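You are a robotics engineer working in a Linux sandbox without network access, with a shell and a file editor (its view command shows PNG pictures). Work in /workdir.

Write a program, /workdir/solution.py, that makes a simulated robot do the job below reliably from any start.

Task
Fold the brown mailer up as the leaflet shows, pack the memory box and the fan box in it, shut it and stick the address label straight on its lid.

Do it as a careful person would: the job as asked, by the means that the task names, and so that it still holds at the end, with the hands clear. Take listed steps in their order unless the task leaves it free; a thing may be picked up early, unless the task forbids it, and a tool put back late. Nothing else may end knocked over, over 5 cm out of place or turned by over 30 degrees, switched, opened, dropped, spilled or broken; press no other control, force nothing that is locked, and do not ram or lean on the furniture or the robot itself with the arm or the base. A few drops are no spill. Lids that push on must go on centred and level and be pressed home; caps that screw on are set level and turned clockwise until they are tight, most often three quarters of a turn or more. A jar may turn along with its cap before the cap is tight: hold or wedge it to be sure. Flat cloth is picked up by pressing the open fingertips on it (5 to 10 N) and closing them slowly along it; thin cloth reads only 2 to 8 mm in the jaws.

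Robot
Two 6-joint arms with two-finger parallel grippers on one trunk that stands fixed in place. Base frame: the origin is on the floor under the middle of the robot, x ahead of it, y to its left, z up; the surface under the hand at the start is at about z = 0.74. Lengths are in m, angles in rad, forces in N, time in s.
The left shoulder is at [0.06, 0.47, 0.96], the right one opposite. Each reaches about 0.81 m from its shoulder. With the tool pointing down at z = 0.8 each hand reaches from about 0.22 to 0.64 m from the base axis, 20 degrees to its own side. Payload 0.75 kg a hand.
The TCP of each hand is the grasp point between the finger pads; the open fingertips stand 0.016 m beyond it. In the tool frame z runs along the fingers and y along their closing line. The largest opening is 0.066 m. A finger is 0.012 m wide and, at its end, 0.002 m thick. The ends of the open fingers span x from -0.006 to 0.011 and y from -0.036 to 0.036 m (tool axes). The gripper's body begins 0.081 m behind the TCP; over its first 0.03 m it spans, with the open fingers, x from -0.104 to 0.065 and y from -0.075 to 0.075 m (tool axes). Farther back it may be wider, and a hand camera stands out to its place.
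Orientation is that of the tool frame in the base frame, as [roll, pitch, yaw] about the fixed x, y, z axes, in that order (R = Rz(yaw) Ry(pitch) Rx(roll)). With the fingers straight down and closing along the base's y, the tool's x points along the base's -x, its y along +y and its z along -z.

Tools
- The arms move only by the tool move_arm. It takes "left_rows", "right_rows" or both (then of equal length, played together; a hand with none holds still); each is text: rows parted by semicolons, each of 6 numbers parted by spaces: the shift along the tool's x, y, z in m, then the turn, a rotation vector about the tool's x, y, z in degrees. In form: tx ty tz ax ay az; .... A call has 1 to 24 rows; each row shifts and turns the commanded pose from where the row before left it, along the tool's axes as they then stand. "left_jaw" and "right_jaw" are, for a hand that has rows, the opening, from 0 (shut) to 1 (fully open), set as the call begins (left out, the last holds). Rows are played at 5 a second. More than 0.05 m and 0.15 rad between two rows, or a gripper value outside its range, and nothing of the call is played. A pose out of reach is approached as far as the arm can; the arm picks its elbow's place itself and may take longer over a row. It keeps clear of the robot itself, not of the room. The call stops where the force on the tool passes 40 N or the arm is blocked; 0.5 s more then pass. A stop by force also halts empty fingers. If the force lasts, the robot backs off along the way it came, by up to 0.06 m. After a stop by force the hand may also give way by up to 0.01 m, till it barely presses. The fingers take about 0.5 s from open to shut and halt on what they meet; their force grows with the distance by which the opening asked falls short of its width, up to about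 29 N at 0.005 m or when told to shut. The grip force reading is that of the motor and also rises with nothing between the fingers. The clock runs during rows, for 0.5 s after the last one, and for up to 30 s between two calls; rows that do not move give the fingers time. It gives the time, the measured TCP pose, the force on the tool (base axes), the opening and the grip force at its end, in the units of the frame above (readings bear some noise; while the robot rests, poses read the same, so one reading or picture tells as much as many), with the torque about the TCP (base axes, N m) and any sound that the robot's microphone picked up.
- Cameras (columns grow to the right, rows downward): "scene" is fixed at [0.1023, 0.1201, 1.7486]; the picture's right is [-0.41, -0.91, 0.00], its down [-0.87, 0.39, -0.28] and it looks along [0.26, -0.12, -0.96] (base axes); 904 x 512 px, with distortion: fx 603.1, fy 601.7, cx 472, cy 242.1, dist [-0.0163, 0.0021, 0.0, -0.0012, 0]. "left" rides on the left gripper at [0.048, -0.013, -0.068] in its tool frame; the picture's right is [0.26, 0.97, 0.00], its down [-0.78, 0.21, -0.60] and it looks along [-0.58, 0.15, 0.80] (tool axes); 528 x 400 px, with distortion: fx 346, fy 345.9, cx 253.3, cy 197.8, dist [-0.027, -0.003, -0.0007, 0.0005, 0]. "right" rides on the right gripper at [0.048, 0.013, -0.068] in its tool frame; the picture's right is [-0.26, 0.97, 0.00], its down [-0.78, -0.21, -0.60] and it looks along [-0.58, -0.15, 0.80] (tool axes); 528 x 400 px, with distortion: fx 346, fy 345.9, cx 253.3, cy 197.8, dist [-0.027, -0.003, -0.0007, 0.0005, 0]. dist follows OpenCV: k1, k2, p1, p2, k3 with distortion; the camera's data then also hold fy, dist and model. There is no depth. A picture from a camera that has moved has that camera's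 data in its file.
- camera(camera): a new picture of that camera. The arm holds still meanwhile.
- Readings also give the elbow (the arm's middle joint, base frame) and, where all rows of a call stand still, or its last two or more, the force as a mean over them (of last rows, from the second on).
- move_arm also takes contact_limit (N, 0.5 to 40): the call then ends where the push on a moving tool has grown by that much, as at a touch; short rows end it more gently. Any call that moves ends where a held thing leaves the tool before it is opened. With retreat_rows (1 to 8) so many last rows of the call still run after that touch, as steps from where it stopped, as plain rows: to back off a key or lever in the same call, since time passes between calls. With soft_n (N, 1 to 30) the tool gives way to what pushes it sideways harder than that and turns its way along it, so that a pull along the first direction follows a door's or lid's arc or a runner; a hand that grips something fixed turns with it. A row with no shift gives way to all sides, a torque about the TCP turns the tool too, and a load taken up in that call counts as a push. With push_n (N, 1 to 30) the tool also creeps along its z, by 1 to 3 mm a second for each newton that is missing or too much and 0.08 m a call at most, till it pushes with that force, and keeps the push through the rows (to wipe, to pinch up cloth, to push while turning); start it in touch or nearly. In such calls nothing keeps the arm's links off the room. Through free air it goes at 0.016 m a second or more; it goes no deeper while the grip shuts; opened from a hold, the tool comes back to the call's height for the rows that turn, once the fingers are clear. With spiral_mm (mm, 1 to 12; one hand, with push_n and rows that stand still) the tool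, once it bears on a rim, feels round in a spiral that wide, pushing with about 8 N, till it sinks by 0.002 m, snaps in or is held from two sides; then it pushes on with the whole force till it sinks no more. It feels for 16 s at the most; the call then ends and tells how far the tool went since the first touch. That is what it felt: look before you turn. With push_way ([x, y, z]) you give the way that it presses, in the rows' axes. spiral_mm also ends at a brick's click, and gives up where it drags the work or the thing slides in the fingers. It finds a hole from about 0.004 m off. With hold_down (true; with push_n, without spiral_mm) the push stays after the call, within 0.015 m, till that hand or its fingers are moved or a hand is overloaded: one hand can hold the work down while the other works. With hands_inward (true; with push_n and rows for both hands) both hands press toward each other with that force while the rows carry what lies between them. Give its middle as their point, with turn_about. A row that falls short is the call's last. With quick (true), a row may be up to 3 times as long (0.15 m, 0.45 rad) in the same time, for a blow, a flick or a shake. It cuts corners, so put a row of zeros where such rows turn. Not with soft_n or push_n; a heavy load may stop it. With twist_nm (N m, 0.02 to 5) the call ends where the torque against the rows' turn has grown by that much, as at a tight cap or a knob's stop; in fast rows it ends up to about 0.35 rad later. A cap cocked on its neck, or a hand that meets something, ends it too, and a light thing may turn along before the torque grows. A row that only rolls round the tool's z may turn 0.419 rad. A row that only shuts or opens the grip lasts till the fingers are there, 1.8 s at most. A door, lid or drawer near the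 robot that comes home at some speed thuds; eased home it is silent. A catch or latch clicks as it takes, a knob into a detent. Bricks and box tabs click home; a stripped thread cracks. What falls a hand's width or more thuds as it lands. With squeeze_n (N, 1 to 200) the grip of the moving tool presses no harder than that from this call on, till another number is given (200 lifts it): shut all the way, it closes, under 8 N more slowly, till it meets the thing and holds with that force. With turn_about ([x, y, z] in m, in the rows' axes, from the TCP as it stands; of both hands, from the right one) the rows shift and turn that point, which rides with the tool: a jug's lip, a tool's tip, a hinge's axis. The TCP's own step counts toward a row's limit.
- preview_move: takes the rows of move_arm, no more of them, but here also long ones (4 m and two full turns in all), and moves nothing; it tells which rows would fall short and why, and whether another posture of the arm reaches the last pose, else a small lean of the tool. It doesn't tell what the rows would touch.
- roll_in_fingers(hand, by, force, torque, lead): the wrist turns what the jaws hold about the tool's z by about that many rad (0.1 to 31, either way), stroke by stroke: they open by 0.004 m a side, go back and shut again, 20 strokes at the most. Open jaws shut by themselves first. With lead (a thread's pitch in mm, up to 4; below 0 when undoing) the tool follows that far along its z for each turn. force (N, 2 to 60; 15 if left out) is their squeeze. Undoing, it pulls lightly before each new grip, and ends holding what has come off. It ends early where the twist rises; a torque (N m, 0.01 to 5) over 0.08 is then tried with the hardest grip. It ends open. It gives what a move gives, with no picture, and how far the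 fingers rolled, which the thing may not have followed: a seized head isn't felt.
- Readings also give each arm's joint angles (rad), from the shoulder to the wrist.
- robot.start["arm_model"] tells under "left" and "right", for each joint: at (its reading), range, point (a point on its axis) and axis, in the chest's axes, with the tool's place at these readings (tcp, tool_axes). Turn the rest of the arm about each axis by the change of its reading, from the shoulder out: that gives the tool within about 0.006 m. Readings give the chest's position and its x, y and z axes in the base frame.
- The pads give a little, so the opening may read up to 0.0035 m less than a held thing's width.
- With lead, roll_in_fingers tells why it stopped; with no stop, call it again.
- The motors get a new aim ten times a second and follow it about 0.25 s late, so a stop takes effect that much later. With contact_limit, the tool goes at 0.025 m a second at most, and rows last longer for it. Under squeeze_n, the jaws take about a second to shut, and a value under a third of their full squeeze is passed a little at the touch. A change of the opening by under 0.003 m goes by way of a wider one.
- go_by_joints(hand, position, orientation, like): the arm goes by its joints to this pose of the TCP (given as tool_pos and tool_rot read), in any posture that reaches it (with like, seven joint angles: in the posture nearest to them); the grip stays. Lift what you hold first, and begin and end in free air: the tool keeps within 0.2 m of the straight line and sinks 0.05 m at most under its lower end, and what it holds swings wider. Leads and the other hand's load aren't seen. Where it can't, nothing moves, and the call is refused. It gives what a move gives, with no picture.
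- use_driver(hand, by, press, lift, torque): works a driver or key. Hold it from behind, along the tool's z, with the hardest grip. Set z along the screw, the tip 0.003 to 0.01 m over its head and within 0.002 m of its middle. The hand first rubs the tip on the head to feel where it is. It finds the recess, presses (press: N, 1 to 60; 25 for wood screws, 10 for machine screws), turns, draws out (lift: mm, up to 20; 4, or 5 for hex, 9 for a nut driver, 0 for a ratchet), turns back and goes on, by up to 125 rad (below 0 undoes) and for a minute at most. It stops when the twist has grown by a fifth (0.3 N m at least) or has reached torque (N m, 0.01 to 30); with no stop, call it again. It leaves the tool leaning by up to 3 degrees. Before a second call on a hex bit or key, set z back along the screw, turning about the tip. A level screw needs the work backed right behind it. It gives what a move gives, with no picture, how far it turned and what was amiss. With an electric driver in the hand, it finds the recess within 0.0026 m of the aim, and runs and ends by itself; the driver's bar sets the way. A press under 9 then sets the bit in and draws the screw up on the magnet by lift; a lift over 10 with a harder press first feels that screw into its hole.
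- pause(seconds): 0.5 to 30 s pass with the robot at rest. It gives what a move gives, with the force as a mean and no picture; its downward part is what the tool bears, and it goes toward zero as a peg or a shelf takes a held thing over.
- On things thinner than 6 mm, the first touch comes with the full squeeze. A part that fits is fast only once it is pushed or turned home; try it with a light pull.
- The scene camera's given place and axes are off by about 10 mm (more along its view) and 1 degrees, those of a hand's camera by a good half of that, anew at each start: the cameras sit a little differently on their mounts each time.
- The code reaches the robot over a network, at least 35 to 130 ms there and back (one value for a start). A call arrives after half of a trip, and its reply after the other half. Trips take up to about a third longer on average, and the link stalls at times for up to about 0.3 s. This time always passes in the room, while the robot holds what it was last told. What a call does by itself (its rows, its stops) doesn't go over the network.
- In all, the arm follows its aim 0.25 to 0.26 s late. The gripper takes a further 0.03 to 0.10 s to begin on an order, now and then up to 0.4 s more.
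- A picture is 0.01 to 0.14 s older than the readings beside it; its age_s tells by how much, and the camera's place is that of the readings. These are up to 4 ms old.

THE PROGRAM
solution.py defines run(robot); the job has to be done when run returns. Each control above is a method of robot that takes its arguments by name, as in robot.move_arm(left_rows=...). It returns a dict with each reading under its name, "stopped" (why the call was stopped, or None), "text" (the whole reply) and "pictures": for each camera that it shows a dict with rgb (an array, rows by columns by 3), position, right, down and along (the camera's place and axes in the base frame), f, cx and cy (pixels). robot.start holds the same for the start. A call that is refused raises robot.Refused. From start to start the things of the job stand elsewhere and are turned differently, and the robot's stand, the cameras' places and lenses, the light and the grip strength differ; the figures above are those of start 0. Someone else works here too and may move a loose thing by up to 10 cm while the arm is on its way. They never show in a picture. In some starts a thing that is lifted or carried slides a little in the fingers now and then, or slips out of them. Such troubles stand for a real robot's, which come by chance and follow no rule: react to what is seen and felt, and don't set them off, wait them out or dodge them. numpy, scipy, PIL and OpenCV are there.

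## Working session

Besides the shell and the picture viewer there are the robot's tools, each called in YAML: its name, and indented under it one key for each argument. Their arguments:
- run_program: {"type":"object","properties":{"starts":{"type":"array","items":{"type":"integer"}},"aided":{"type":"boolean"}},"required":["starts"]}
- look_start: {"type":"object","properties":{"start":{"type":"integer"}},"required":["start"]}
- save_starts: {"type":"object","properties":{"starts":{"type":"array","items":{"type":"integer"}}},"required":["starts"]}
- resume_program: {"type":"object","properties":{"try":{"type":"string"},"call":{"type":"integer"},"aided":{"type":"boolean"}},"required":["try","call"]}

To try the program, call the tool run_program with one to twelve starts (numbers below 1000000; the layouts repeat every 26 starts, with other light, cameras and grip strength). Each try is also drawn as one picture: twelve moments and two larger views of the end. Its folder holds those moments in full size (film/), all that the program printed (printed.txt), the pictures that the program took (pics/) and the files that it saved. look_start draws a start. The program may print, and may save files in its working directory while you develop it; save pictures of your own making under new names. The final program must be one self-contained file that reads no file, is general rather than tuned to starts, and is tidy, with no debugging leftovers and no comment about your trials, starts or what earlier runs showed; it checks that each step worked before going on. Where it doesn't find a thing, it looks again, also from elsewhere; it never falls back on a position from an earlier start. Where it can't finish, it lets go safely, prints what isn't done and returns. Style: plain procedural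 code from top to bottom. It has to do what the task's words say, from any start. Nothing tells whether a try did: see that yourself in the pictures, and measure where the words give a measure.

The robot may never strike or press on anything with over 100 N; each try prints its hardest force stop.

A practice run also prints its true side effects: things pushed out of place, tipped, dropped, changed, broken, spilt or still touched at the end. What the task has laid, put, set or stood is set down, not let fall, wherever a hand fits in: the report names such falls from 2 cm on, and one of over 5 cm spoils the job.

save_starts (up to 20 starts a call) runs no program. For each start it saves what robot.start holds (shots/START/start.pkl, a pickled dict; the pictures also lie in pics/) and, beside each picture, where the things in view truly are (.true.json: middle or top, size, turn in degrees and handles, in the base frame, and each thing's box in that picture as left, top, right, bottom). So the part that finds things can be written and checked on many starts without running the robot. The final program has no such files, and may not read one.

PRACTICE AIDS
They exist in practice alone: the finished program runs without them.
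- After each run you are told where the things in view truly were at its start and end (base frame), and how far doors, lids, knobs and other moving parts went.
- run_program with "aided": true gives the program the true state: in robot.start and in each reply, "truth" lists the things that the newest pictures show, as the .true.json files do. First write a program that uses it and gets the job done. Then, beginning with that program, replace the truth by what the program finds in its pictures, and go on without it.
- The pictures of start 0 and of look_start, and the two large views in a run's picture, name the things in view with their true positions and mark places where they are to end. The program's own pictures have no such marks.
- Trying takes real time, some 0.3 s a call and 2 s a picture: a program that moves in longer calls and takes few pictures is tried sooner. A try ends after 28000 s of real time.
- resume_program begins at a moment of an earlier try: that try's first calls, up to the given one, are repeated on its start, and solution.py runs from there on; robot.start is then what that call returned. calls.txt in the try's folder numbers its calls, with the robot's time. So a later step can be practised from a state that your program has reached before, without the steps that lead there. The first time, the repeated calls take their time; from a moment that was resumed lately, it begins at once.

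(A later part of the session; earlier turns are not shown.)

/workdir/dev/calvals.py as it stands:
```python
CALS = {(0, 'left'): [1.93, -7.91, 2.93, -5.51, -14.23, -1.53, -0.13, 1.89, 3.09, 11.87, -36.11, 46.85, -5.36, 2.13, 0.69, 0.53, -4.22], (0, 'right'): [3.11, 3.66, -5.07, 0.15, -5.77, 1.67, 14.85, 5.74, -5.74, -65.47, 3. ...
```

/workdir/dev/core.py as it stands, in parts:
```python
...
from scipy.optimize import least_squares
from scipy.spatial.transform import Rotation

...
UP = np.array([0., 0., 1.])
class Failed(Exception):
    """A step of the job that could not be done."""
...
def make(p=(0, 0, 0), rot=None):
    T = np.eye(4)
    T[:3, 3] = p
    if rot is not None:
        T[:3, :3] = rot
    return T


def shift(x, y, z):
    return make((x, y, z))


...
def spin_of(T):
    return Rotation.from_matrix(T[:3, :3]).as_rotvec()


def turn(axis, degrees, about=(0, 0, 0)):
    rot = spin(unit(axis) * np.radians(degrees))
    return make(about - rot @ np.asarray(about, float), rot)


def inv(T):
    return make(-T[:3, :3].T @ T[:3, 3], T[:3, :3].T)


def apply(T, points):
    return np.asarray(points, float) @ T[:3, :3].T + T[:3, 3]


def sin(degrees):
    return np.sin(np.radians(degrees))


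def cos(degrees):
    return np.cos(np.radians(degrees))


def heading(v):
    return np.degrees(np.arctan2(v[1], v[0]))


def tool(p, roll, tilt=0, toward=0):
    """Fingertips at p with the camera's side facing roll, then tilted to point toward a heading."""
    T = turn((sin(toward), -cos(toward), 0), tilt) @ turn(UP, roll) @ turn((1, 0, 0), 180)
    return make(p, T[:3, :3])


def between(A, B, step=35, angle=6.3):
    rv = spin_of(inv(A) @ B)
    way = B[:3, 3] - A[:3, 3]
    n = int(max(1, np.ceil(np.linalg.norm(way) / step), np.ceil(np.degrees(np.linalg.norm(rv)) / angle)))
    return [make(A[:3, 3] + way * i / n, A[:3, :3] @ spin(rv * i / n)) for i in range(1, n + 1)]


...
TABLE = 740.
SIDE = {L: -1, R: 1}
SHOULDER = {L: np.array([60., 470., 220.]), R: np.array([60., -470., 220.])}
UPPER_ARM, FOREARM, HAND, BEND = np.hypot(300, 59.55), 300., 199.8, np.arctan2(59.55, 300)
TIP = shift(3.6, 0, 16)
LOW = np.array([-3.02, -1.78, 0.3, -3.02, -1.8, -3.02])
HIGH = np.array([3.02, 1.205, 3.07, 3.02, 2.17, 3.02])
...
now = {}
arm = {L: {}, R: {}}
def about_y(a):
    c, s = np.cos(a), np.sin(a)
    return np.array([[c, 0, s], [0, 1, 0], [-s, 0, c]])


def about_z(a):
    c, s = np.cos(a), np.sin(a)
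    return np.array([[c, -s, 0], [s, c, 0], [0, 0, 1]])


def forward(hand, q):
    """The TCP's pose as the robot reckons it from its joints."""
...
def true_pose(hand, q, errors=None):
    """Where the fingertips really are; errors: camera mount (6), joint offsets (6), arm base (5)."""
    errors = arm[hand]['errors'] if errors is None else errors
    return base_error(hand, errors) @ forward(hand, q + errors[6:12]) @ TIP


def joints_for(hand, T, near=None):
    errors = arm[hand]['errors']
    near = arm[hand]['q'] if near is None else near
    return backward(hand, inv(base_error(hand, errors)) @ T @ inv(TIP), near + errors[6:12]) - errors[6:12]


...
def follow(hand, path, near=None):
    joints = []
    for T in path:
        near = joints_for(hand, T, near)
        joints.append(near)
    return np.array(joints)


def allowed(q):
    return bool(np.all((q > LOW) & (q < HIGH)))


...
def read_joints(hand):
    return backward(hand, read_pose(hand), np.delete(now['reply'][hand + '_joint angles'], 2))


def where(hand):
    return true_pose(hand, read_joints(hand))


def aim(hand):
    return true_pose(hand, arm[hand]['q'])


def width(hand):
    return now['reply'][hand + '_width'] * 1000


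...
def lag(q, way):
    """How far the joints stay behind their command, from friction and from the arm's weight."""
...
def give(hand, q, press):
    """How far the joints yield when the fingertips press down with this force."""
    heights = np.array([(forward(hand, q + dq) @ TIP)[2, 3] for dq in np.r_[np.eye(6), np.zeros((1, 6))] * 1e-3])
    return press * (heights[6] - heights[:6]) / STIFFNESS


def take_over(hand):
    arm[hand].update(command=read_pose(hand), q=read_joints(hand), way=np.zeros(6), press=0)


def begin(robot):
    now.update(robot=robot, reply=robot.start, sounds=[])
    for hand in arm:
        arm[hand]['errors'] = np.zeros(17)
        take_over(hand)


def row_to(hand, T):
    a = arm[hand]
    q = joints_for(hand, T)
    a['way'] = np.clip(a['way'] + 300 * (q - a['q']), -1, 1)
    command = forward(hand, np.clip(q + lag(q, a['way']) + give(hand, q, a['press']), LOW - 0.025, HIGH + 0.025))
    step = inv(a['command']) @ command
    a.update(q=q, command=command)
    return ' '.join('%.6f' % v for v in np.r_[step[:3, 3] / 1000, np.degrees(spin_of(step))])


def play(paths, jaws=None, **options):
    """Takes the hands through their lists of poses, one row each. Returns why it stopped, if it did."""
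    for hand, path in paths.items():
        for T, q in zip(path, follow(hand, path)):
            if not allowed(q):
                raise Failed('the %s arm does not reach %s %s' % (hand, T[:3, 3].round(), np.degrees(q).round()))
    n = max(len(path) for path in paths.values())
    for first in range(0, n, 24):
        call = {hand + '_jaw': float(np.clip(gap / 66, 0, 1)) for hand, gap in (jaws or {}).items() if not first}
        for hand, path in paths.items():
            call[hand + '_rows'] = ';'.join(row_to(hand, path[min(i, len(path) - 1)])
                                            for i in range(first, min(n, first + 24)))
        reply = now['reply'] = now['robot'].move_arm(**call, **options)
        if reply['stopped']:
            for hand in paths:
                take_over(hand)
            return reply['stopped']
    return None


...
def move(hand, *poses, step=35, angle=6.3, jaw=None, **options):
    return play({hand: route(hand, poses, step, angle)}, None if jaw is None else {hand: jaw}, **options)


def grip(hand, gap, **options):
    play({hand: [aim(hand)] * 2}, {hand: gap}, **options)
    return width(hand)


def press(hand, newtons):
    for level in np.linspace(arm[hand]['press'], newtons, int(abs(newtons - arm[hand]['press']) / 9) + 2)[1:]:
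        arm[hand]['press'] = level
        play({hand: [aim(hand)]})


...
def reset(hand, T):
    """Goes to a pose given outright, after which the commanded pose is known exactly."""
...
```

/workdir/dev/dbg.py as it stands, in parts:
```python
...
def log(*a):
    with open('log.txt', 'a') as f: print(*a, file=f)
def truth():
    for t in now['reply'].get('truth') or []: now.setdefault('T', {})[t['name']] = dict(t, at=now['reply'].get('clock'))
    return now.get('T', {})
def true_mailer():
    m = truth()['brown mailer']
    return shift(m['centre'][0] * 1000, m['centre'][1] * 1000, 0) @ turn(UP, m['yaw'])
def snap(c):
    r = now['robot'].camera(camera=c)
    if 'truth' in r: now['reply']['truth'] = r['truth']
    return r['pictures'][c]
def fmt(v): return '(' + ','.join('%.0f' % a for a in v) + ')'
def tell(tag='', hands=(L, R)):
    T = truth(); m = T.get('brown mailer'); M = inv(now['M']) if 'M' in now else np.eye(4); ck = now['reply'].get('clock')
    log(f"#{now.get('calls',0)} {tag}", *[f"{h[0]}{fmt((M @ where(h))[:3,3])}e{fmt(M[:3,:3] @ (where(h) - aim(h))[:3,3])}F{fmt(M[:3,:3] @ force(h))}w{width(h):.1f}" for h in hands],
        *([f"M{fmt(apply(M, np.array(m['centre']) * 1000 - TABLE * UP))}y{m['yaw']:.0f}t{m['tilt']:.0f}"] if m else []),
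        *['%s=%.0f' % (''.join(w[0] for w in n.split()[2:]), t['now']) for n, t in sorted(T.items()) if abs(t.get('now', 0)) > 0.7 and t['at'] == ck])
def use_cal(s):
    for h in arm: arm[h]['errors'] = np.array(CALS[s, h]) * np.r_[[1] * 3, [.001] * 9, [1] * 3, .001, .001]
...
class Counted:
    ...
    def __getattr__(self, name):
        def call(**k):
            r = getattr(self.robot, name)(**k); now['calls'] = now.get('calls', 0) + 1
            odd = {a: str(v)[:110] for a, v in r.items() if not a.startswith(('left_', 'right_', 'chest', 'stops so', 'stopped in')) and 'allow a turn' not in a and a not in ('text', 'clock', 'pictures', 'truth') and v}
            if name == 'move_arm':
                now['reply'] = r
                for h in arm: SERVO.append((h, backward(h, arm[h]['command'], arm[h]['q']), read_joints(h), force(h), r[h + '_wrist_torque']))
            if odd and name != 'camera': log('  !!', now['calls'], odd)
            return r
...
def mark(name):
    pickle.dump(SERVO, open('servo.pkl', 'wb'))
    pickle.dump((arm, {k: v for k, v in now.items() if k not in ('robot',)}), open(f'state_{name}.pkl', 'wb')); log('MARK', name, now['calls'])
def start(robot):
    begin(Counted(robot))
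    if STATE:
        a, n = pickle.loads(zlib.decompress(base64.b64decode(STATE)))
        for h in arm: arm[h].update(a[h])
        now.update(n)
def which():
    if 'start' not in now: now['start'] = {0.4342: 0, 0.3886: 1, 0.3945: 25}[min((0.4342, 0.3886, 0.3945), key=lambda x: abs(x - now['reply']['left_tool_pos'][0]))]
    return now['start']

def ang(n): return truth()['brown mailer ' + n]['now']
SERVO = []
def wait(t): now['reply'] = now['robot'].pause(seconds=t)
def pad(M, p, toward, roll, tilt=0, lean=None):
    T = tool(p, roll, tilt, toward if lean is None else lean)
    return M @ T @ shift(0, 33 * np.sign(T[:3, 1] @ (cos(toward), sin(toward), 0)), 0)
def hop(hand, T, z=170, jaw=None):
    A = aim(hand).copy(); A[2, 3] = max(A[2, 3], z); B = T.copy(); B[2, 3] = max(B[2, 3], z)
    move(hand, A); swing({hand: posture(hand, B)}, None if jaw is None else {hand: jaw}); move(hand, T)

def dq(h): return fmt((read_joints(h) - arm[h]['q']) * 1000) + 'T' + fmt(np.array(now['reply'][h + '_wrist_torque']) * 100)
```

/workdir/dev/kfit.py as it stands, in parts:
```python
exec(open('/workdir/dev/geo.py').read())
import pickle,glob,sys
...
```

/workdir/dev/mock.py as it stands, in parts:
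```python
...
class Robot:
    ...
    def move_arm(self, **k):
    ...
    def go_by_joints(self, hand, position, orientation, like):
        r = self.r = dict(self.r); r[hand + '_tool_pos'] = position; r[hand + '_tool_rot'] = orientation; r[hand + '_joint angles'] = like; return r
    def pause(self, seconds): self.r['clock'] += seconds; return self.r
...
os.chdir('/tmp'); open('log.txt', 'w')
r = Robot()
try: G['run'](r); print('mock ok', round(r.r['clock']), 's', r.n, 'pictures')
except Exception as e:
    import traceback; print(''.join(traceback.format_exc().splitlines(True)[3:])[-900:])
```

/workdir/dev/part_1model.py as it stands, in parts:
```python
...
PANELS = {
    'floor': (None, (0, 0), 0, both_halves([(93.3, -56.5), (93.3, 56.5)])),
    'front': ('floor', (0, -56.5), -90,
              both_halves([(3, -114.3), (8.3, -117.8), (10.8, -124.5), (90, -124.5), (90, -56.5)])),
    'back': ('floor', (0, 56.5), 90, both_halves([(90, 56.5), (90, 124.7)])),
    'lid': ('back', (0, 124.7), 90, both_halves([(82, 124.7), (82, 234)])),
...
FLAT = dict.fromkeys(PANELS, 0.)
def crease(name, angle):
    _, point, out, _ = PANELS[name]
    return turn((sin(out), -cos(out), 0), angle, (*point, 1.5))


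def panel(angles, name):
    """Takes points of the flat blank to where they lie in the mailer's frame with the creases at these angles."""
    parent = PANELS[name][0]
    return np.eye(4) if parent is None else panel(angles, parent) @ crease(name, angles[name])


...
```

```bash
cd /workdir && cat runs/018*/log.txt
```

```text
#2 (70, 24.2, '(-5,-8,7,22,-1,-21)T(-2,-9,-6)') l(-90,191,28)e(1,-0,3)F(-3,-8,2)w65.9 M(4,-0,2)y-75t0 llw=24
#3 (90, 23.6, '(-5,-7,-2,15,3,-9)T(-10,-1,-7)') l(-81,192,30)e(1,1,4)F(-4,-8,1)w65.9 M(8,-1,2)y-76t0 llw=24
#4 (105, 23.6, '(-4,-7,-3,9,3,-3)T(-6,5,-8)') l(-75,192,30)e(1,1,4)F(-7,-9,3)w65.9 M(8,-1,2)y-76t0 llw=24
#5 (120, 23.6, '(-3,-12,3,8,-2,-4)T(-11,3,-6)') l(-69,192,27)e(1,1,4)F(-8,-9,3)w65.9 M(8,-1,2)y-76t0 llw=24
#7 (120, 23.6, '(-2,-8,-3,6,0,-3)T(-9,-2,-12)') l(-68,193,27)e(1,2,4)F(-7,-7,2)w65.9 M(8,-1,2)y-76t0 llw=24
#9 (105, 23.6, '(-4,-6,-6,3,-1,-1)T(2,0,7)') l(-75,195,30)e(1,4,4)F(6,8,-3)w65.9 M(8,-1,2)y-76t0 llw=24
#10 (90, 23.6, '(-6,-1,-15,6,10,-3)T(7,4,4)') l(-82,195,31)e(0,4,4)F(6,8,-4)w65.9 M(8,-1,2)y-76t0 llw=24
#11 (75, 19.5, '(-4,-4,-8,4,4,-0)T(2,12,5)') l(-88,195,30)e(0,4,4)F(4,9,-4)w65.9 M(8,-1,2)y-76t0 llw=20
#12 (90, 19.6, '(-2,-5,-0,11,-2,-5)T(-5,-6,-6)') l(-80,192,29)e(2,1,3)F(-5,-8,2)w65.9 M(8,-1,2)y-76t0 llw=20
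#13 (105, 19.6, '(-2,-4,-5,9,-1,-3)T(-6,1,-3)') l(-73,193,29)e(2,2,3)F(-7,-9,2)w65.9 M(8,-1,2)y-76t0 llw=20
#14 (120, 19.6, '(-1,-5,-3,7,2,-1)T(-11,5,-3)') l(-68,192,26)e(1,1,3)F(-9,-10,3)w65.9 M(8,-1,2)y-76t0 llw=20
#16 (75, 19.6, '(-7,-3,-5,10,5,-11)T(0,15,2)') l(-89,194,29)e(-1,3,3)F(5,10,-4)w65.9 M(8,-2,2)y-76t0 llw=20
```

```bash
cd /workdir && cat > dev/b <<'E'
#!/bin/bash
# b <experiment> [run mark]: builds solution.py; run like 019_start1
cd /workdir; cat dev/core.py $(ls dev/part_*.py 2>/dev/null) dev/calvals.py dev/dbg.py dev/$1.py > solution.py
python3 - "$2" "$3" >> solution.py <<'P'
import sys,glob,base64,zlib,pickle,os
if sys.argv[1]:
    f=sorted(glob.glob(f'runs/{sys.argv[1]}*/state_{sys.argv[2]}.pkl'),key=len)[0]; b=open(f,'rb').read(); print('STATE =',base64.b64encode(zlib.compress(b)))
    ck=pickle.loads(b)[1]['clock']; rows=[l.split() for l in open(os.path.dirname(f)+'/calls.txt')]; rows=[r for r in rows if r[0].isdigit()]
    print(f,'counter',pickle.loads(b)[1]['calls'],'clock',ck,sorted(rows,key=lambda r:abs(float(r[1])-ck))[:2],file=sys.stderr)
else: print('STATE = None')
P
python3 -c "import ast;ast.parse(open('solution.py').read())"; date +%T
E
sed -i "s/now\['calls'\] = now.get('calls', 0) + 1/now['calls'] = now.get('calls', 0) + 1; now['clock'] = r.get('clock', now.get('clock'))/" dev/dbg.py; wc -l runs/015_start1/calls.txt; tail -38 runs/015_start1/calls.txt | head -8
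```

```text
112 runs/015_start1/calls.txt
75 174.2 s move_arm
76 176.0 s move_arm
77 176.0 s camera
78 177.8 s move_arm
79 179.1 s move_arm
80 181.5 s move_arm
81 184.0 s move_arm
82 188.6 s pause
```

resume_program:
  try: "015_start1"
  call: 80
  aided: true

```text
start 1: the program ran to its end; ended at 213 s after 16 calls; force stops 0; side effects: mailer left dust is still touched; picture: runs/019_start1/film.png
truly, at the start (base frame, m): brown mailer middle [0.364, 0.248, 0.741], turned -72.0 degrees; memory box middle [0.339, -0.088, 0.748], turned -11.0 degrees; brown mailer inside top [0.368, 0.249, 0.743], turned -72.0 degrees; fan box middle [0.404, -0.174, 0.751], turned 10.0 degrees; address label middle [0.389, -0.307, 0.815], turned -99.0 degrees; brown mailer back wall middle [0.45, 0.276, 0.741], turned to -0.0 degrees (shut 90.0, open 0.0); brown mailer right outer wall middle [0.404, 0.127, 0.741], turned to -0.0 degrees (shut 90.0, open 0.0); brown mailer front wall middle [0.278, 0.219, 0.741], turned to 0.0 degrees (shut 90.0, open 0.0); brown mailer right back ear middle [0.485, 0.167, 0.741], turned to 0.0 degrees (shut 90.0, open 0.0); label feeder middle [0.414, -0.311, 0.777], turned -99.0 degrees; brown mailer right front ear middle [0.316, 0.11, 0.741], turned to -0.0 degrees (shut 90.0, open 0.0); brown mailer right wall top middle [0.416, 0.091, 0.741], turned to 0.0 degrees (shut 90.0, open 0.0); brown mailer left outer wall middle [0.324, 0.368, 0.741], turned to -0.0 degrees (shut 90.0, open 0.0); brown mailer left back ear middle [0.412, 0.385, 0.741], turned to 0.0 degrees (shut 90.0, open 0.0); mailer leaflet middle [0.603, -0.158, 0.873], turned -88.0 degrees; brown mailer lid middle [0.534, 0.304, 0.741],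 turned to -0.0 degrees (shut 90.0, open 0.0)
truly, at the end (base frame, m): brown mailer middle [0.358, 0.272, 0.748], turned -78.0 degrees; memory box middle [0.339, -0.088, 0.748], turned -11.0 degrees; brown mailer inside top [0.362, 0.273, 0.75], turned -78.0 degrees; fan box middle [0.404, -0.174, 0.751], turned 10.0 degrees; address label middle [0.389, -0.307, 0.815], turned -99.0 degrees; brown mailer left lid wing middle [0.514, 0.397, 0.78], turned to 72.2 degrees (shut 90.0, open 0.0); brown mailer lid middle [0.533, 0.31, 0.752], turned to 0.2 degrees (shut 90.0, open 0.0); brown mailer left back ear middle [0.42, 0.404, 0.756], turned to 0.3 degrees (shut 90.0, open 0.0); brown mailer tuck flap middle [0.616, 0.329, 0.754], turned to 0.4 degrees (shut 90.0, open 0.0); brown mailer back wall middle [0.446, 0.292, 0.75], turned to 0.5 degrees (shut 90.0, open 0.0); brown mailer left outer wall middle [0.331, 0.397, 0.755], turned to -0.0 degrees (shut 90.0, open 0.0); brown mailer right lid wing middle [0.556, 0.206, 0.747], turned to 0.3 degrees (shut 90.0, open 0.0); brown mailer left wall top middle [0.323, 0.433, 0.757], turned to -0.1 degrees (shut 90.0, open 0.0); brown mailer left inner wall middle [0.315, 0.469, 0.758], turned to 0.0 degrees (shut 90.0, open 0.0); brown mailer right back ear middle [0.47, 0.179, 0.745], turned to 1.3 degrees (shut 90.0, open 0.0); brown mailer left front ear middle [0.246, 0.365, 0.753], turned to 0.2 degrees (shut 90.0, open 0.0)
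truly, parts that move: brown mailer back wall turns from 90 (shut) to 0 (open) degrees: -0 at the start, -0 to 0.5 on the way, 0.5 at the end; brown mailer right outer wall turns from 90 (shut) to 0 (open) degrees: -0 at the start, -0 to 2.1 on the way, 2 at the end; brown mailer front wall turns from 90 (shut) to 0 (open) degrees: 0 at the start, 0 to 0 on the way, 0 at the end; brown mailer right back ear turns from 90 (shut) to 0 (open) degrees: 0 at the start, 0 to 1.4 on the way, 1.3 at the end; brown mailer right front ear turns from 90 (shut) to 0 (open) degrees: -0 at the start, -0 to -0 on the way, -0 at the end; brown mailer right wall top turns from 90 (shut) to 0 (open) degrees: 0 at the start, 0 to 0 on the way, 0 at the end; brown mailer left outer wall turns from 90 (shut) to 0 (open) degrees: -0 at the start, -0 to -0 on the way, -0 at the end; brown mailer left back ear turns from 90 (shut) to 0 (open) degrees: 0 at the start, 0 to 0.3 on the way, 0.3 at the end
```

```bash
cd /workdir && cat runs/019*/log.txt
```

```text
#2 (70, 67.2, '(-1,-29,-2,5,-5,-2)T(-10,5,-2)') l(-89,198,39)e(1,7,14)F(0,-1,-5)w1.7 M(2,8,8)y-77t2 llw=67
#3 (90, 87.0, '(-2,-28,1,-6,0,4)T(-12,-3,-2)') l(-82,196,39)e(0,5,13)F(-3,-7,2)w1.7 M(0,5,8)y-77t3 llw=87
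#4 (105, 101.7, '(-0,-32,10,-13,-6,10)T(-15,3,-4)') l(-76,196,38)e(-0,5,13)F(-4,-7,2)w1.7 M(1,5,8)y-77t3 llw=102 l=1 row=2
#5 (120, 116.1, '(-2,-31,6,-12,1,9)T(-16,0,-7)') l(-70,196,37)e(-0,5,14)F(-6,-9,2)w1.7 M(1,6,8)y-77t3 llw=116 l=1 rbe=1 row=2
#7 (120, 116.2, '(-1,-24,-6,-13,9,9)T(-16,0,-7)') l(-69,197,37)e(0,6,14)F(-5,-7,2)w1.7 M(1,7,9)y-77t3 llw=116 l=1 rbe=1 row=2
#9 (105, 101.4, '(-1,-30,-2,-18,6,7)T(4,0,7)') l(-77,198,41)e(-1,7,15)F(4,9,-3)w1.7 M(-1,6,9)y-77t3 llw=101 rbe=1 row=2
#10 (90, 86.8, '(-4,-32,-1,-16,2,12)T(6,0,1)') l(-84,198,42)e(-2,7,15)F(4,8,-4)w1.7 M(-1,8,9)y-77t3 llw=87 rbe=1
#11 (75, 72.3, '(-6,-31,-4,-12,1,1)T(7,7,3)') l(-91,199,41)e(-2,8,15)F(4,8,-5)w1.7 M(-3,8,8)y-78t3 llw=72 rbe=1
#12 (90, 86.6, '(-4,-28,0,-5,3,2)T(-6,-6,-4)') l(-83,196,40)e(-1,5,13)F(-4,-7,1)w1.7 M(-1,5,8)y-77t3 llw=87 rbe=1
#13 (105, 101.4, '(-1,-29,3,-11,-0,9)T(-11,-3,-5)') l(-75,196,39)e(0,5,13)F(-5,-8,2)w1.7 M(1,5,8)y-77t3 llw=101 rbe=1 row=2
#14 (120, 116.2, '(-2,-31,9,-11,-3,7)T(-17,5,-4)') l(-70,196,36)e(-1,5,13)F(-6,-9,2)w1.7 M(1,5,8)y-77t3 llw=116 rbe=1 row=2
#16 (75, 72.3, '(-4,-35,1,-17,-0,5)T(4,5,1)') l(-91,198,41)e(-3,7,15)F(2,8,-4)w1.7 M(-4,6,8)y-78t3 llw=72 rbe=1
```

```bash
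cd /workdir
sed -i 's/^TIP = shift(3.6, 0, 16)/TIP = shift(3.6, 0, 17)/' dev/core.py
python3 - <<'P'
s=open('/workdir/dev/dbg.py').read()
s=s.replace("{h[0]}{fmt((M @ where(h))[:3,3])}e","{h[0]}{fmt((M @ where(h))[:3,3])}e")
s+='''
def tips(h):
    T = inv(now['M']) @ where(h); return ' tips z %.1f %.1f' % tuple(apply(T, [(0, -width(h) / 2, 0), (0, width(h) / 2, 0)])[:, 2])
'''
open('/workdir/dev/dbg.py','w').write(s)
P
cat > dev/e13.py <<'P'
def pinch(E, out, length, roll, N, Fs, inward, w=58):
    M = now['M'] = true_mailer(); e = np.array([cos(out), sin(out), 0]); E = np.array([*E, 0.]); ax = np.cross(e, UP)
    P = lambda a, c, z=0, i=0: M @ make(z * UP - i * e) @ turn(ax, a, E - length * e + 1.5 * UP) @ tool(E - c * e + 1.6 * UP, roll, -2.3, out)
    log('pinch', E, N, Fs, inward)
    hop(L, P(0, 30, 8), 100, jaw=66); move(L, P(0, 30, 8)); tell('over', [L]); move(L, P(0, 30, 0), step=3); tell('down' + tips(L), [L])
    grip(L, w, squeeze_n=200); tell('closed' + tips(L), [L])
    press(L, N); move(L, P(0, 30, 0, inward), step=2, jaw=w - 12, squeeze_n=Fs); tell('pressed' + tips(L), [L])
    for a in (12, 30, 58):
        move(L, P(a, 30, 0, inward + a / 20), angle=4); tell(a, [L])
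    grip(L, 66, squeeze_n=200); arm[L]['press'] = 0; move(L, P(58, 30) @ shift(0, 0, -50)); tell('free', [L])
def run(robot):
    start(robot); use_cal(which()); snap('scene'); M = now['M'] = true_mailer()
    for h in arm: reset(h, shift(0, 0, 10) @ aim(h))
    move(R, tool((330, -250, 250), -118))
    G = tool((0, 20, 3), -90)
    hop(L, M @ shift(0, 0, 10) @ G, jaw=66); move(L, M @ G, step=5); press(L, 18); tell('pressed' + tips(L), [L])
    for k in range(1, 5): move(L, M @ shift(-12 * k, 0, 0) @ G, step=4); tell('drag' + dq(L), [L])
    for k in range(1, 3): move(L, M @ shift(-48, 12 * k, 0) @ G, step=4); tell('drag' + dq(L), [L])
    press(L, 0)
    pinch((-234, 0), 180, 69, -90, 16, 10, 6)
    pinch((234, 0), 0, 69, -90, 22, 12, 10)
    pinch((-108, 121.3), 90, 65, 180, 16, 10, 4)
P
dev/b e13 && python3 dev/mock.py 0
```

```text
16:34:36
                              ~~~~^^^^^^^^^^^^^^^^^^^^^^^^^^^^^^^^^
  File "/workdir/solution.py", line 264, in move
    return play({hand: route(hand, poses, step, angle)}, None if jaw is None else {hand: jaw}, **options)
  File "/workdir/solution.py", line 247, in play
    reply = now['reply'] = now['robot'].move_arm(**call, **options)
                           ~~~~~~~~~~~~~~~~~~~~~^^^^^^^^^^^^^^^^^^^
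  File "/workdir/solution.py", line 394, in call
    r = getattr(self.robot, name)(**k); now['calls'] = now.get('calls', 0) + 1; now['clock'] = r.get('clock', now.get('clock'))
  File "/workdir/dev/mock.py", line 21, in move_arm
    v = np.array(row.split(), float); assert np.linalg.norm(v[:3]) < .05 and np.linalg.norm(v[3:]) < 8.59, v
                                             ^^^^^^^^^^^^^^^^^^^^^^^^^^^^^^^^^^^^^^^^^^^^^^^^^^^^^^^^^^^^
AssertionError: [-0.  -0.1 -0.   8.4 -2.5 -1. ]
```

run_program:
  starts: [0]
  aided: true

```text
start 0: the program crashed; ended at 66 s after 49 calls; force stops 0; side effects: mailer right roll is still touched; mailer right inner is still touched; picture: runs/020_start0/film.png
truly, at the start (base frame, m): brown mailer middle [0.372, 0.244, 0.741], turned -90.0 degrees; memory box middle [0.349, -0.075, 0.748], turned 179.0 degrees; brown mailer inside top [0.376, 0.244, 0.743], turned -90.0 degrees; fan box middle [0.486, -0.017, 0.751], turned 91.0 degrees; address label middle [0.357, -0.228, 0.815], turned -115.0 degrees; brown mailer back wall middle [0.463, 0.244, 0.741], turned to -0.0 degrees (shut 90.0, open 0.0); brown mailer right back ear middle [0.462, 0.129, 0.741], turned to 0.0 degrees (shut 90.0, open 0.0); brown mailer lid middle [0.552, 0.244, 0.741], turned to -0.0 degrees (shut 90.0, open 0.0); brown mailer left back ear middle [0.461, 0.359, 0.741], turned to 0.0 degrees (shut 90.0, open 0.0); brown mailer right outer wall middle [0.373, 0.116, 0.741], turned to -0.0 degrees (shut 90.0, open 0.0); brown mailer right inner wall middle [0.373, 0.042, 0.741], turned to 0.0 degrees (shut 90.0, open 0.0); brown mailer left outer wall middle [0.372, 0.371, 0.741], turned to -0.0 degrees (shut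 90.0, open 0.0); brown mailer front wall middle [0.282, 0.243, 0.741], turned to 0.0 degrees (shut 90.0, open 0.0); label feeder middle [0.381, -0.24, 0.777], turned -115.0 degrees; brown mailer right lid wing middle [0.552, 0.137, 0.741], turned to 0.0 degrees (shut 90.0, open 0.0); brown mailer left lid wing middle [0.551, 0.351, 0.741], turned to 0.0 degrees (shut 90.0, open 0.0)
truly, at the end (base frame, m): brown mailer middle [0.408, 0.285, 0.742], turned -92.0 degrees; memory box middle [0.349, -0.075, 0.748], turned 179.0 degrees; brown mailer inside top [0.412, 0.285, 0.743], turned -92.0 degrees; fan box middle [0.486, -0.017, 0.751], turned 91.0 degrees; address label middle [0.357, -0.228, 0.815], turned -115.0 degrees; brown mailer right wall top middle [0.401, 0.12, 0.741], turned to -1.5 degrees (shut 90.0, open 0.0); brown mailer right inner wall middle [0.4, 0.084, 0.745], turned to 7.1 degrees (shut 90.0, open 0.0); brown mailer right outer wall middle [0.403, 0.158, 0.742], turned to -0.0 degrees (shut 90.0, open 0.0); brown mailer right back ear middle [0.493, 0.166, 0.742], turned to 0.2 degrees (shut 90.0, open 0.0); brown mailer right front ear middle [0.314, 0.174, 0.742], turned to 0.1 degrees (shut 90.0, open 0.0); brown mailer right lid wing middle [0.583, 0.17, 0.742], turned to 0.1 degrees (shut 90.0, open 0.0); brown mailer back wall middle [0.499, 0.281, 0.742], turned to -0.0 degrees (shut 90.0, open 0.0); brown mailer front wall middle [0.318, 0.289, 0.742], turned to 0.3 degrees (shut 90.0, open 0.0); label feeder middle [0.381, -0.24, 0.777], turned -115.0 degrees; brown mailer lid middle [0.588, 0.278, 0.742], turned to 0.0 degrees (shut 90.0, open 0.0); brown mailer left outer wall middle [0.414, 0.412, 0.742], turned to 0.0 degrees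 (shut 90.0, open 0.0)
truly, parts that move: brown mailer back wall turns from 90 (shut) to 0 (open) degrees: -0 at the start, -0 to -0 on the way, -0 at the end; brown mailer right back ear turns from 90 (shut) to 0 (open) degrees: 0 at the start, 0 to 0.2 on the way, 0.2 at the end; brown mailer lid turns from 90 (shut) to 0 (open) degrees: -0 at the start, -0.1 to -0 on the way, 0 at the end; brown mailer left back ear turns from 90 (shut) to 0 (open) degrees: 0 at the start, 0 to 0.3 on the way, 0.3 at the end; brown mailer right outer wall turns from 90 (shut) to 0 (open) degrees: -0 at the start, -0.1 to 0.3 on the way, -0 at the end; brown mailer right inner wall turns from 90 (shut) to 0 (open) degrees: 0 at the start, 0 to 26.2 on the way, 7.1 at the end; brown mailer left outer wall turns from 90 (shut) to 0 (open) degrees: -0 at the start, -0.1 to 0.7 on the way, 0 at the end; brown mailer front wall turns from 90 (shut) to 0 (open) degrees: 0 at the start, 0 to 0.3 on the way, 0.3 at the end
Traceback (most recent call last):
  File "solution.py", line 449, in run
    pinch((234, 0), 0, 69, -90, 22, 12, 10)
    ~~~~~^^^^^^^^^^^^^^^^^^^^^^^^^^^^^^^^^^
  File "solution.py", line 438, in pinch
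    grip(L, 66, squeeze_n=200); arm[L]['press'] = 0; move(L, P(58, 30) @ shift(0, 0, -50)); tell('free', [L])
                                                     ~~~~^^^^^^^^^^^^^^^^^^^^^^^^^^^^^^^^^
  File "solution.py", line 264, in move
    return play({hand: route(hand, poses, step, angle)}, None if jaw is None else {hand: jaw}, **options)
  File "solution.py", line 247, in play
    reply = now['reply'] = now['robot'].move_arm(**call, **options)
                           ~~~~~~~~~~~~~~~~~~~~~^^^^^^^^^^^^^^^^^^^
  File "solution.py", line 394, in call
    r = getattr(self.robot, name)(**k); now['calls'] = now.get('calls', 0) + 1; now['clock'] = r.get('clock', now.get('clock'))
Refused: row 1 steps farther than a row can; nothing moved
```

```bash
cd /workdir && cat runs/020*/log.txt
```

```text
#11 pressed tips z 2.5 2.7 l(-0,20,3)e(-0,-0,-0)F(-1,1,23)w65.3 M(1,0,1)y-90t0
#12 drag(18,0,1,3,-9,0)T(35,9,8) l(-5,17,3)e(7,-3,-0)F(8,4,8)w65.1 M(-3,-1,1)y-90t0
#13 drag(24,1,-1,5,-8,0)T(38,11,15) l(-14,16,3)e(10,-4,-0)F(9,3,10)w65.2 M(-10,-2,1)y-90t0
#14 drag(25,1,-2,4,-9,2)T(34,10,9) l(-26,17,3)e(10,-3,-0)F(9,3,9)w65.2 M(-20,-1,1)y-90t0
#15 drag(26,1,-0,3,-9,4)T(34,11,16) l(-38,17,3)e(10,-3,-0)F(8,2,10)w65.2 M(-29,-1,1)y-90t0
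#16 drag(35,-3,9,11,17,-6)T(-86,-5,-24) l(-38,19,3)e(10,-13,-0)F(-2,-16,26)w66.1 M(-29,0,1)y-91t0
#17 drag(31,-4,12,10,13,-14)T(-90,-3,-36) l(-39,31,2)e(9,-13,-1)F(-4,-16,28)w66.1 M(-30,12,1)y-90t0
pinch [-234.    0.    0.] 16 10 6
#24 over l(-204,-1,7)e(0,-1,-2)F(1,0,3)w66.2 M(0,0,1)y-90t0
#25 down tips z 2.8 0.0 l(-204,-1,1)e(0,-1,-0)F(0,0,8)w66.2 M(0,0,2)y-90t0
#26 closed tips z 2.7 -0.1 l(-204,-1,1)e(0,-1,-0)F(1,-1,10)w60.0 M(1,0,2)y-90t0
#29 pressed tips z 2.5 0.0 l(-204,-1,1)e(-6,-1,-0)F(-6,-2,22)w59.5 M(1,0,2)y-90t0 liw=1
#30 12 l(-201,-2,8)e(-4,-2,-1)F(-5,-3,9)w59.5 M(3,5,1)y-89t0 liw=11 lwt=1
#31 30 l(-197,-2,19)e(-5,-2,-3)F(-9,-6,23)w59.4 M(4,6,2)y-88t0 liw=28
#32 58 l(-185,-2,31)e(-9,-2,-4)F(-11,-5,31)w59.2 M(4,7,2)y-88t0 liw=57
#34 free l(-142,-2,61)e(2,-2,-1)F(-1,-1,-4)w66.0 M(7,7,2)y-88t0 liw=24
pinch [234.   0.   0.] 22 12 10
#38 over l(203,-0,5)e(-1,-0,-5)F(-4,-3,2)w66.0 M(0,0,2)y-88t0
#39 down tips z -0.3 2.5 l(204,-0,1)e(0,-0,-1)F(2,3,7)w65.5 M(0,0,1)y-88t0
#40 closed tips z -0.0 2.3 l(205,-0,1)e(1,-0,-0)F(5,5,7)w59.8 M(1,-0,2)y-88t0
#44 pressed tips z 1.0 2.5 l(201,-3,2)e(7,-3,0)F(11,7,12)w59.3 M(-2,0,2)y-88t0 riw=2
#45 12 l(196,-5,8)e(4,-5,-1)F(10,4,13)w59.3 M(-7,1,2)y-89t0 riw=11
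#46 30 l(189,-7,19)e(2,-7,-2)F(7,3,16)w59.3 M(-11,6,2)y-92t0 riw=26 rwt=2
#47 58 l(171,-6,22)e(-1,-6,-12)F(8,1,21)w45.9 M(-13,8,2)y-92t0 riw=7 rwt=-1
```

```bash
cd /workdir
python3 - <<'P'
s=open('dev/core.py').read()
s=s[:s.index('def take_over(hand)')]+'''def take_over(hand):
    arm[hand].update(command=read_joints(hand), q=read_joints(hand), way=np.zeros(6), press=0, exact=False)


def begin(robot):
    now.update(robot=robot, reply=robot.start)
    for hand in arm:
        arm[hand]['errors'] = np.zeros(17)
        take_over(hand)


def commands_for(hand, joints, press):
    a = arm[hand]
    commands = [a['command']]
    for q, level in zip(joints, np.linspace(a['press'], press, len(joints) + 1)[1:]):
        a.update(way=np.clip(a['way'] + 300 * (q - a['q']), -1, 1), q=q, press=level)
        commands.append(np.clip(q + lag(q, a['way']) + give(hand, q, level), LOW - 0.015, HIGH + 0.015))
    a['command'] = commands[-1]
    return commands


def rows_between(hand, first, last, count):
    poses = [forward(hand, q) for q in np.linspace(first, last, count + 1)]
    steps = [inv(A) @ B for A, B in zip(poses, poses[1:])]
    return [np.r_[step[:3, 3] / 1000, np.degrees(spin_of(step))] for step in steps]


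def rows_needed(hand, first, last):
    count = int(np.abs(last - first).max() / 0.2) + 1
    while any(np.linalg.norm(row[:3]) > 0.042 or np.linalg.norm(row[3:]) > 8.2
              for row in rows_between(hand, first, last, count)):
        count += 1
    return count


def play(joints, jaws=None, presses=None, **options):
    """Takes the arms through equally long lists of joint angles. Returns why it stopped, if it did."""
    for hand, path in joints.items():
        if not allowed(path):
            raise Failed('the %s arm does not reach' % hand)
    commands = {hand: commands_for(hand, path, (presses or {}).get(hand, arm[hand]['press']))
                for hand, path in joints.items()}
    rows = {hand: [] for hand in joints}
    for i in range(len(path)):
        count = max(rows_needed(hand, *commands[hand][i:i + 2]) for hand in joints)
        for hand in joints:
            rows[hand] += rows_between(hand, *commands[hand][i:i + 2], count)
    for first in range(0, len(rows[hand]), 24):
        call = {hand + '_jaw': float(np.clip(gap / 66, 0, 1)) for hand, gap in (jaws or {}).items() if not first}
        for hand in joints:
            call[hand + '_rows'] = ';'.join(' '.join('%.6f' % v for v in row) for row in rows[hand][first:first + 24])
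        reply = now['reply'] = now['robot'].move_arm(**call, **options)
        trouble = reply['stopped'] or next((key for key in reply if 'out of reach' in key), None)
        if trouble:
            for hand in joints:
                take_over(hand)
            return trouble
    return None


def route(hand, poses, step=35, angle=6.3):
    path, last = [], aim(hand)
    for T in poses:
        path += between(last, T, step, angle)
        last = T
    return path


def move(hand, *poses, step=35, angle=6.3, jaw=None, press=None, **options):
    return play({hand: follow(hand, route(hand, poses, step, angle))}, None if jaw is None else {hand: jaw},
                None if press is None else {hand: press}, **options)


def grip(hand, gap, **options):
    move(hand, aim(hand), aim(hand), jaw=gap, **options)
    return width(hand)


def bear(hand, newtons):
    move(hand, aim(hand), aim(hand), aim(hand), press=newtons)


def wait(seconds):
    now['reply'] = now['robot'].pause(seconds=seconds)


def posture(hand, T, flip=False):
    q = joints_for(hand, T)
    if (q[4] < 0) != flip:
        q = q * [1, 1, 1, 1, -1, 1] + [0, 0, 0, np.pi, 0, np.pi]
    return joints_for(hand, T, (q + np.pi) % (2 * np.pi) - np.pi)


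def reset(hand):
    """Gives the arm its pose outright, after which the commanded pose is known exactly."""
    q = arm[hand]['q'] + lag(arm[hand]['q'], 0)
    T = forward(hand, q)
    now['reply'] = now['robot'].go_by_joints(
        hand=hand, position=list((T[:3, 3] + TABLE * UP) / 1000), like=list(np.insert(q, 2, 0)),
        orientation=list(Rotation.from_matrix(T[:3, :3]).as_euler('xyz')))
    arm[hand].update(command=q, way=np.zeros(6), exact=True)
'''
open('dev/core.py','w').write(s)
s=open('dev/dbg.py').read()
import re
a=s.index('def pad('); b=s.index('def dq(')
s=s[:a]+s[b:]
s=s.replace("def wait(t): now['reply'] = now['robot'].pause(seconds=t)\n","")
a=s.index("            if name == 'move_arm':"); b=s.index("            if odd and")
s=s[:a]+s[b:]
s=s.replace("    pickle.dump(SERVO, open('servo.pkl', 'wb'))\n","").replace("SERVO = []\n","")
s=s.replace("pickle.dump((arm, {k: v for k, v in now.items() if k not in ('robot',)})","pickle.dump((arm, {k: v for k, v in now.items() if k not in ('robot',)}, mailer, creases)")
s=s.replace("a, n = pickle.loads","a, n, m, c = pickle.loads").replace("        now.update(n)\n","        now.update(n); mailer.update(m); creases.update(c)\n")
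s=s.replace("M = inv(now['M']) if 'M' in now else np.eye(4)","M = inv(mailer['pose'])").replace("inv(now['M'])","inv(mailer['pose'])")
s=s.replace("abs(t.get('now', 0)) > 0.7","abs(t.get('now', 0) - now.setdefault('told', {}).get(n, 0)) > 1.4").replace("and t['at'] == ck])","and t['at'] == ck and not now['told'].update({n: t['now']})])")
s+='''
TRUE = {'front': 'front wall', 'back': 'back wall', 'tuck': 'tuck flap'}
for s in SIDE: TRUE.update({s + ' outer': s + ' outer wall', s + ' inner': s + ' inner wall', s + ' top': s + ' wall top', s + ' wing': s + ' lid wing'})
def true_angles(): return {n: truth()['brown mailer ' + TRUE.get(n, n)]['now'] for n in PANELS if truth().get('brown mailer ' + TRUE.get(n, n), {}).get('at') == now['reply'].get('clock')}
def cheat():
    if MOCK: return
    snap('scene'); mailer['pose'] = true_mailer(); creases.update(true_angles())
MOCK = False
_play = play
def play(joints, *a, **k):
    for h, Q in joints.items():
        for q in Q:
            if not allowed(q): log('NOT ALLOWED', h, true_pose(h, q)[:3, 3], np.degrees(q)); break
    return _play(joints, *a, **k)
'''
open('dev/dbg.py','w').write(s)
s=open('dev/mock.py').read()
s=s.replace("r = Robot()\n","r = Robot(); G['run'].__globals__['MOCK'] = True\n").replace("[-900:])","[-700:]); print(open('log.txt').read()[-300:]); sys.exit(1)")
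open('dev/mock.py','w').write(s)
P
cat >> dev/part_1model.py <<'P'


mailer = {'pose': np.eye(4)}
creases = dict(FLAT)


def placed(name):
    return mailer['pose'] @ panel(creases, name)
P
cat > dev/part_2travel.py <<'P'


# ---------------------------------------------------------------- keeping clear

def skin(*spans):
    grid = np.stack(np.meshgrid(*[np.linspace(a, b, (b - a) // 17 + 2) for a, b in spans]), -1).reshape(-1, 3)
    return grid[np.any([np.isin(grid[:, i], span) for i, span in enumerate(spans)], axis=0)]


FINGER = np.array([(a * (5.2 + 0.34 * d), b * (2.3 + 0.26 * d), -d)
                   for d in np.linspace(0, 77, 8) for a in (-1, 0, 1) for b in (0, 1)])
HOUSING = np.vstack([skin((-18, 12), (-75, 75), (-127, -98)), skin((25, 62), (-31, 31), (-117, -83)),
                     skin((-119, -30), (-25, 25), (-157, -112)), skin((-33, 27), (-40, 40), (-240, -127))])
PLATFORM_EDGE, PLATFORM_TOP = 175, 93
obstacles = {}


def arm_points(hand, q, gap):
    T = true_pose(hand, q)
    finger = FINGER + (0, gap / 2, 0)
    wrist = apply(T, (0, 0, -HAND - TIP[2, 3]))
    fore = about_z(SIDE[hand] * q[0]) @ about_y(q[1] + q[2])
    forearm = [wrist + fore @ (x, y, -z) for z in range(0, 301, 20) for x in (-22, 22) for y in (-25, 25)]
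    return np.vstack([apply(T, np.vstack([finger, finger * (1, -1, 1), HOUSING])), forearm])


def outside(points, outline):
    """How far points lie outside a convex outline, seen from above."""
    hull = cv2.convexHull(np.float32(outline)[:, :2].copy())[:, 0]
    edges = np.roll(hull, -1, 0) - hull
    normals = np.c_[edges[:, 1], -edges[:, 0]] / np.linalg.norm(edges, axis=1)[:, None]
    return (points[:, :2] @ normals.T - (hull * normals).sum(1)).max(1)


def clearances(hand, joints, gap=66):
    """The room that is left between an arm at these joint angles and each thing around it."""
    points = np.vstack([arm_points(hand, q, gap) for q in joints])
    other = R if hand == L else L
    room = {'table': points[:, 2].min(),
            'platform': np.hypot(np.maximum(points[:, 0] - PLATFORM_EDGE, 0),
                                 np.maximum(points[:, 2] - PLATFORM_TOP, 0)).min() - 25,
            'arm': cKDTree(arm_points(other, arm[other]['q'], 66)).query(points[::3], distance_upper_bound=99)[0].min() - 35}
    for name, (outline, height) in obstacles.items():
        room[name] = np.maximum(outside(points, outline), points[:, 2] - height).min()
    for name in PANELS:
        local = apply(inv(placed(name)), points)
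        room[name] = np.hypot(np.maximum(outside(local, PANELS[name][3]), 0), local[:, 2] - 1.5).min()
    return room


def clear_way(hand, waypoints, margin):
    joints = np.vstack([np.linspace(a, b, int(np.abs((b - a) * [4, 4, 3, 2, 2, 1]).max() / 0.1) + 2)
                        for a, b in zip(waypoints, waypoints[1:])])
    return allowed(joints) and all(room >= margin[name] for name, room in clearances(hand, joints).items())


def travel(hand, T, jaw=None, flip=False):
    """Brings a hand through free air to a pose, over or around what stands in the way."""
    if not arm[hand]['exact']:
        reset(hand)
    start, goal = arm[hand]['q'], posture(hand, T, flip)
    ends = clearances(hand, [start, goal])
    margin = {name: min(18, room - 3) for name, room in ends.items()}
    ways = [[]]
    for height in (60, 120, 190, 270, 330):
        for draw in (0, 0.2, 0.4):
            over = [make(P[:3, 3] + draw * (SHOULDER[hand] - P[:3, 3]) * (1, 1, 0) + max(0, height - P[2, 3]) * UP,
                         P[:3, :3]) for P in (aim(hand), T)]
            ways.append([joints_for(hand, over[0], start), joints_for(hand, over[1], goal)])
    for way in ways:
        if clear_way(hand, [start, *way, goal], margin):
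            return play({hand: np.array([*way, goal])}, None if jaw is None else {hand: jaw}, {hand: 0})
    raise Failed('the %s hand finds no free way' % hand)
P
sed -i 's/^from scipy.spatial.transform import Rotation/from scipy.spatial import cKDTree\nfrom scipy.spatial.transform import Rotation/' dev/core.py
cat > dev/geo.py <<'P'
import glob
for f in ['/workdir/dev/core.py']+sorted(glob.glob('/workdir/dev/part_*.py')): exec(open(f).read())
np.set_printoptions(precision=0,suppress=True,linewidth=200)
for h in arm: arm[h].update(errors=np.zeros(17),q=np.array([0,.0,1.4,0,1.4,0]))
def at(x,y,yaw): return shift(x,y,0)@turn(UP,yaw)
def report(tag,poses,hand=L,states=None,gap=66,skip=()):
    for flip in (False,True):
        Q=follow(hand,poses,posture(hand,poses[0],flip))
        if not allowed(Q) and flip: continue
        print(tag,'flip' if flip else '','OK ' if allowed(Q) else 'BAD',np.degrees(Q.min(0)),np.degrees(Q.max(0)),'minq4 %.0f'%np.degrees(abs(Q[:,4]).min()))
        if allowed(Q): break
    room={}; keep=dict(creases)
    for i,q in enumerate(Q):
        if states: creases.update(states[i])
        for k,v in clearances(hand,[q],gap).items():
            if v<room.get(k,(14,0))[0] and k not in skip: room[k]=(round(float(v)),i)
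    creases.update(keep); print('    ',room)
P
cat > /tmp/g3.py <<'P'
exec(open('/workdir/dev/geo.py').read())
def pinchp(M,E,out,length,roll,top=45):
    e=np.array([cos(out),sin(out),0]); E=np.array([*E,0.]); return [M@turn(np.cross(e,UP),a,E-length*e+1.5*UP)@tool(E-30*e+1.6*UP,roll,-2.3,out) for a in range(0,top+1,5)]
M=mailer['pose']=at(410,360,-90)
for roll,up in ((0,1),(180,-1)):
  for u in (-40,40):
    report('pinch front %d %d'%(roll,u),pinchp(M,(u,-124.5),-90,68,roll),skip=('front','table','floor'))
    P=[M@crease('front',a-90)@tool((u,-56.5,45),roll) for a in range(90,151,5)]
    report('fold',P,gap=3,states=[{'front':a} for a in range(90,151,5)],skip=('front',))
creases['front']=88
for roll in (0,180): report('pinch back %d'%roll,pinchp(M,(-102,121.7),90,65,roll),states=[{'back':a} for a in range(0,46,5)])
creases['back']=88
def ear(M,side,wall,roll,t0,t1,h1):
    s=SIDE[side]; n=f'{side} {wall} ear'; k=1 if wall=='back' else -1; P=[];S=[]
    for a in range(0,146,8):
        p=apply(panel({**creases,n:a},n),(s*128,k*97,-10)); f=min(1,a/80); lean=h1*f
        P.append(M@tool(p,roll,t0+(t1-t0)*f,heading((-s*cos(lean),sin(lean))))); S.append({n:a})
    report(n+str((roll,t0,t1,h1)),P,gap=0,states=S,skip=(n,))
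M=mailer['pose']=at(430,335,-116)
for roll in (180,-90,90): ear(M,L,'back',roll,45,40,60); ear(M,L,'front',roll,15,20,30)
M=mailer['pose']=at(395,275,66)
for roll in (0,90): ear(M,R,'back',roll,45,40,60); ear(M,R,'front',roll,15,20,30)
P
python3 /tmp/g3.py
```

```text
pinch front 0 -40  OK  [  9.  15. 103.  -2.  21.  96.] [ 15.  38. 141.   6.  81. 107.] minq4 21
     {}
fold  OK  [ 7. 12. 69.  0. 37. 96.] [ 13.  60. 131.   7. 111. 103.] minq4 37
     {'table': (7, 12), 'back': (6, 12)}
pinch front 0 40  OK  [ 19.  18.  98.  -3.  25. 103.] [ 31.  40. 135.  13.  83. 123.] minq4 25
     {}
fold  OK  [ 16.  15.  62.   0.  39. 103.] [ 27.  63. 125.  15. 113. 117.] minq4 39
     {'table': (7, 12), 'back': (6, 12)}
pinch front 180 -40  OK  [ 10.  15. 103.  -2.  21. -84.] [ 17.  38. 141.   7.  81. -72.] minq4 21
     {}
fold  OK  [  8.  12.  69.   0.  37. -83.] [ 14.  60. 131.   7. 111. -76.] minq4 37
     {'table': (7, 12), 'back': (6, 12)}
pinch front 180 40  OK  [ 20.  19.  97.  -3.  25. -76.] [ 32.  40. 134.  14.  83. -56.] minq4 25
     {}
fold  OK  [ 16.  16.  62.   0.  40. -76.] [ 28.  63. 124.  16. 113. -62.] minq4 40
     {'table': (7, 12), 'back': (6, 12)}
pinch back 0  OK  [  1.  24.  95.  -5. -22.  86.] [  1.  38. 135.   5.  50.  96.] minq4 4
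     {'table': (0, 0), 'floor': (4, 9), 'back': (7, 9), 'left back ear': (2, 9), 'left outer': (1, 9), 'left wing': (4, 9), 'front': (1, 9), 'left front ear': (2, 9)}
pinch back 180  OK  [   1.   24.   95.  -14.  -22. -102.] [  2.  38. 135.  14.  50. -74.] minq4 4
     {'table': (0, 0), 'floor': (4, 9), 'back': (7, 9), 'left back ear': (2, 9), 'left outer': (1, 9), 'left wing': (4, 9), 'front': (1, 9), 'left front ear': (2, 9)}
left back ear(180, 45, 40, 60)  BAD [ -13.   26.   55.   36.   35. -187.] [  -4.   59.  122.   76.   94. -131.] minq4 35
left back ear(180, 45, 40, 60) flip OK  [ -13.   26.   55. -144.  -94.   -7.] [  -4.   59.  122. -104.  -35.   49.] minq4 35
     {}
left front ear(180, 15, 20, 30)  OK  [  -9.   23.  108.   15.   44. -141.] [  -1.   27.  116.   29.   54. -135.] minq4 44
     {}
left back ear(-90, 45, 40, 60)  OK  [-13.  26.  53.  36.  35. -96.] [ -5.  61. 121.  75.  95. -41.] minq4 35
     {'left wing': (13, 1), 'left front ear': (4, 18), 'front': (10, 18), 'tuck': (14, 18)}
left front ear(-90, 15, 20, 30)  OK  [ -9.  23. 106.  15.  45. -51.] [ -1.  28. 115.  29.  55. -45.] minq4 45
     {'left wing': (2, 16), 'lid': (3, 17), 'tuck': (6, 17), 'front': (9, 18)}
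left back ear(90, 45, 40, 60)  OK  [-14.  26.  56.  35.  35.  82.] [ -5.  59. 122.  77.  94. 138.] minq4 35
     {'left wing': (10, 6)}
left front ear(90, 15, 20, 30)  OK  [ -9.  23. 108.  15.  44. 128.] [ -2.  27. 116.  30.  54. 135.] minq4 44
     {'front': (9, 18)}
right back ear(0, 45, 40, 60)  OK  [ -13.   33.   79.    9.   72. -150.] [  13.   46.  110.   37.   94. -105.] minq4 72
     {}
right front ear(0, 15, 20, 30)  OK  [   6.   34.   88.   15.   61. -117.] [  13.   37.   94.   17.   68. -109.] minq4 61
     {}
right back ear(90, 45, 40, 60)  OK  [-13.  34.  78.   9.  72. -60.] [ 13.  47. 109.  37.  94. -15.] minq4 72
     {'right wing': (10, 6)}
right front ear(90, 15, 20, 30)  OK  [  6.  35.  86.  15.  61. -27.] [ 13.  38.  93.  16.  69. -19.] minq4 61
     {'front': (9, 18)}
```

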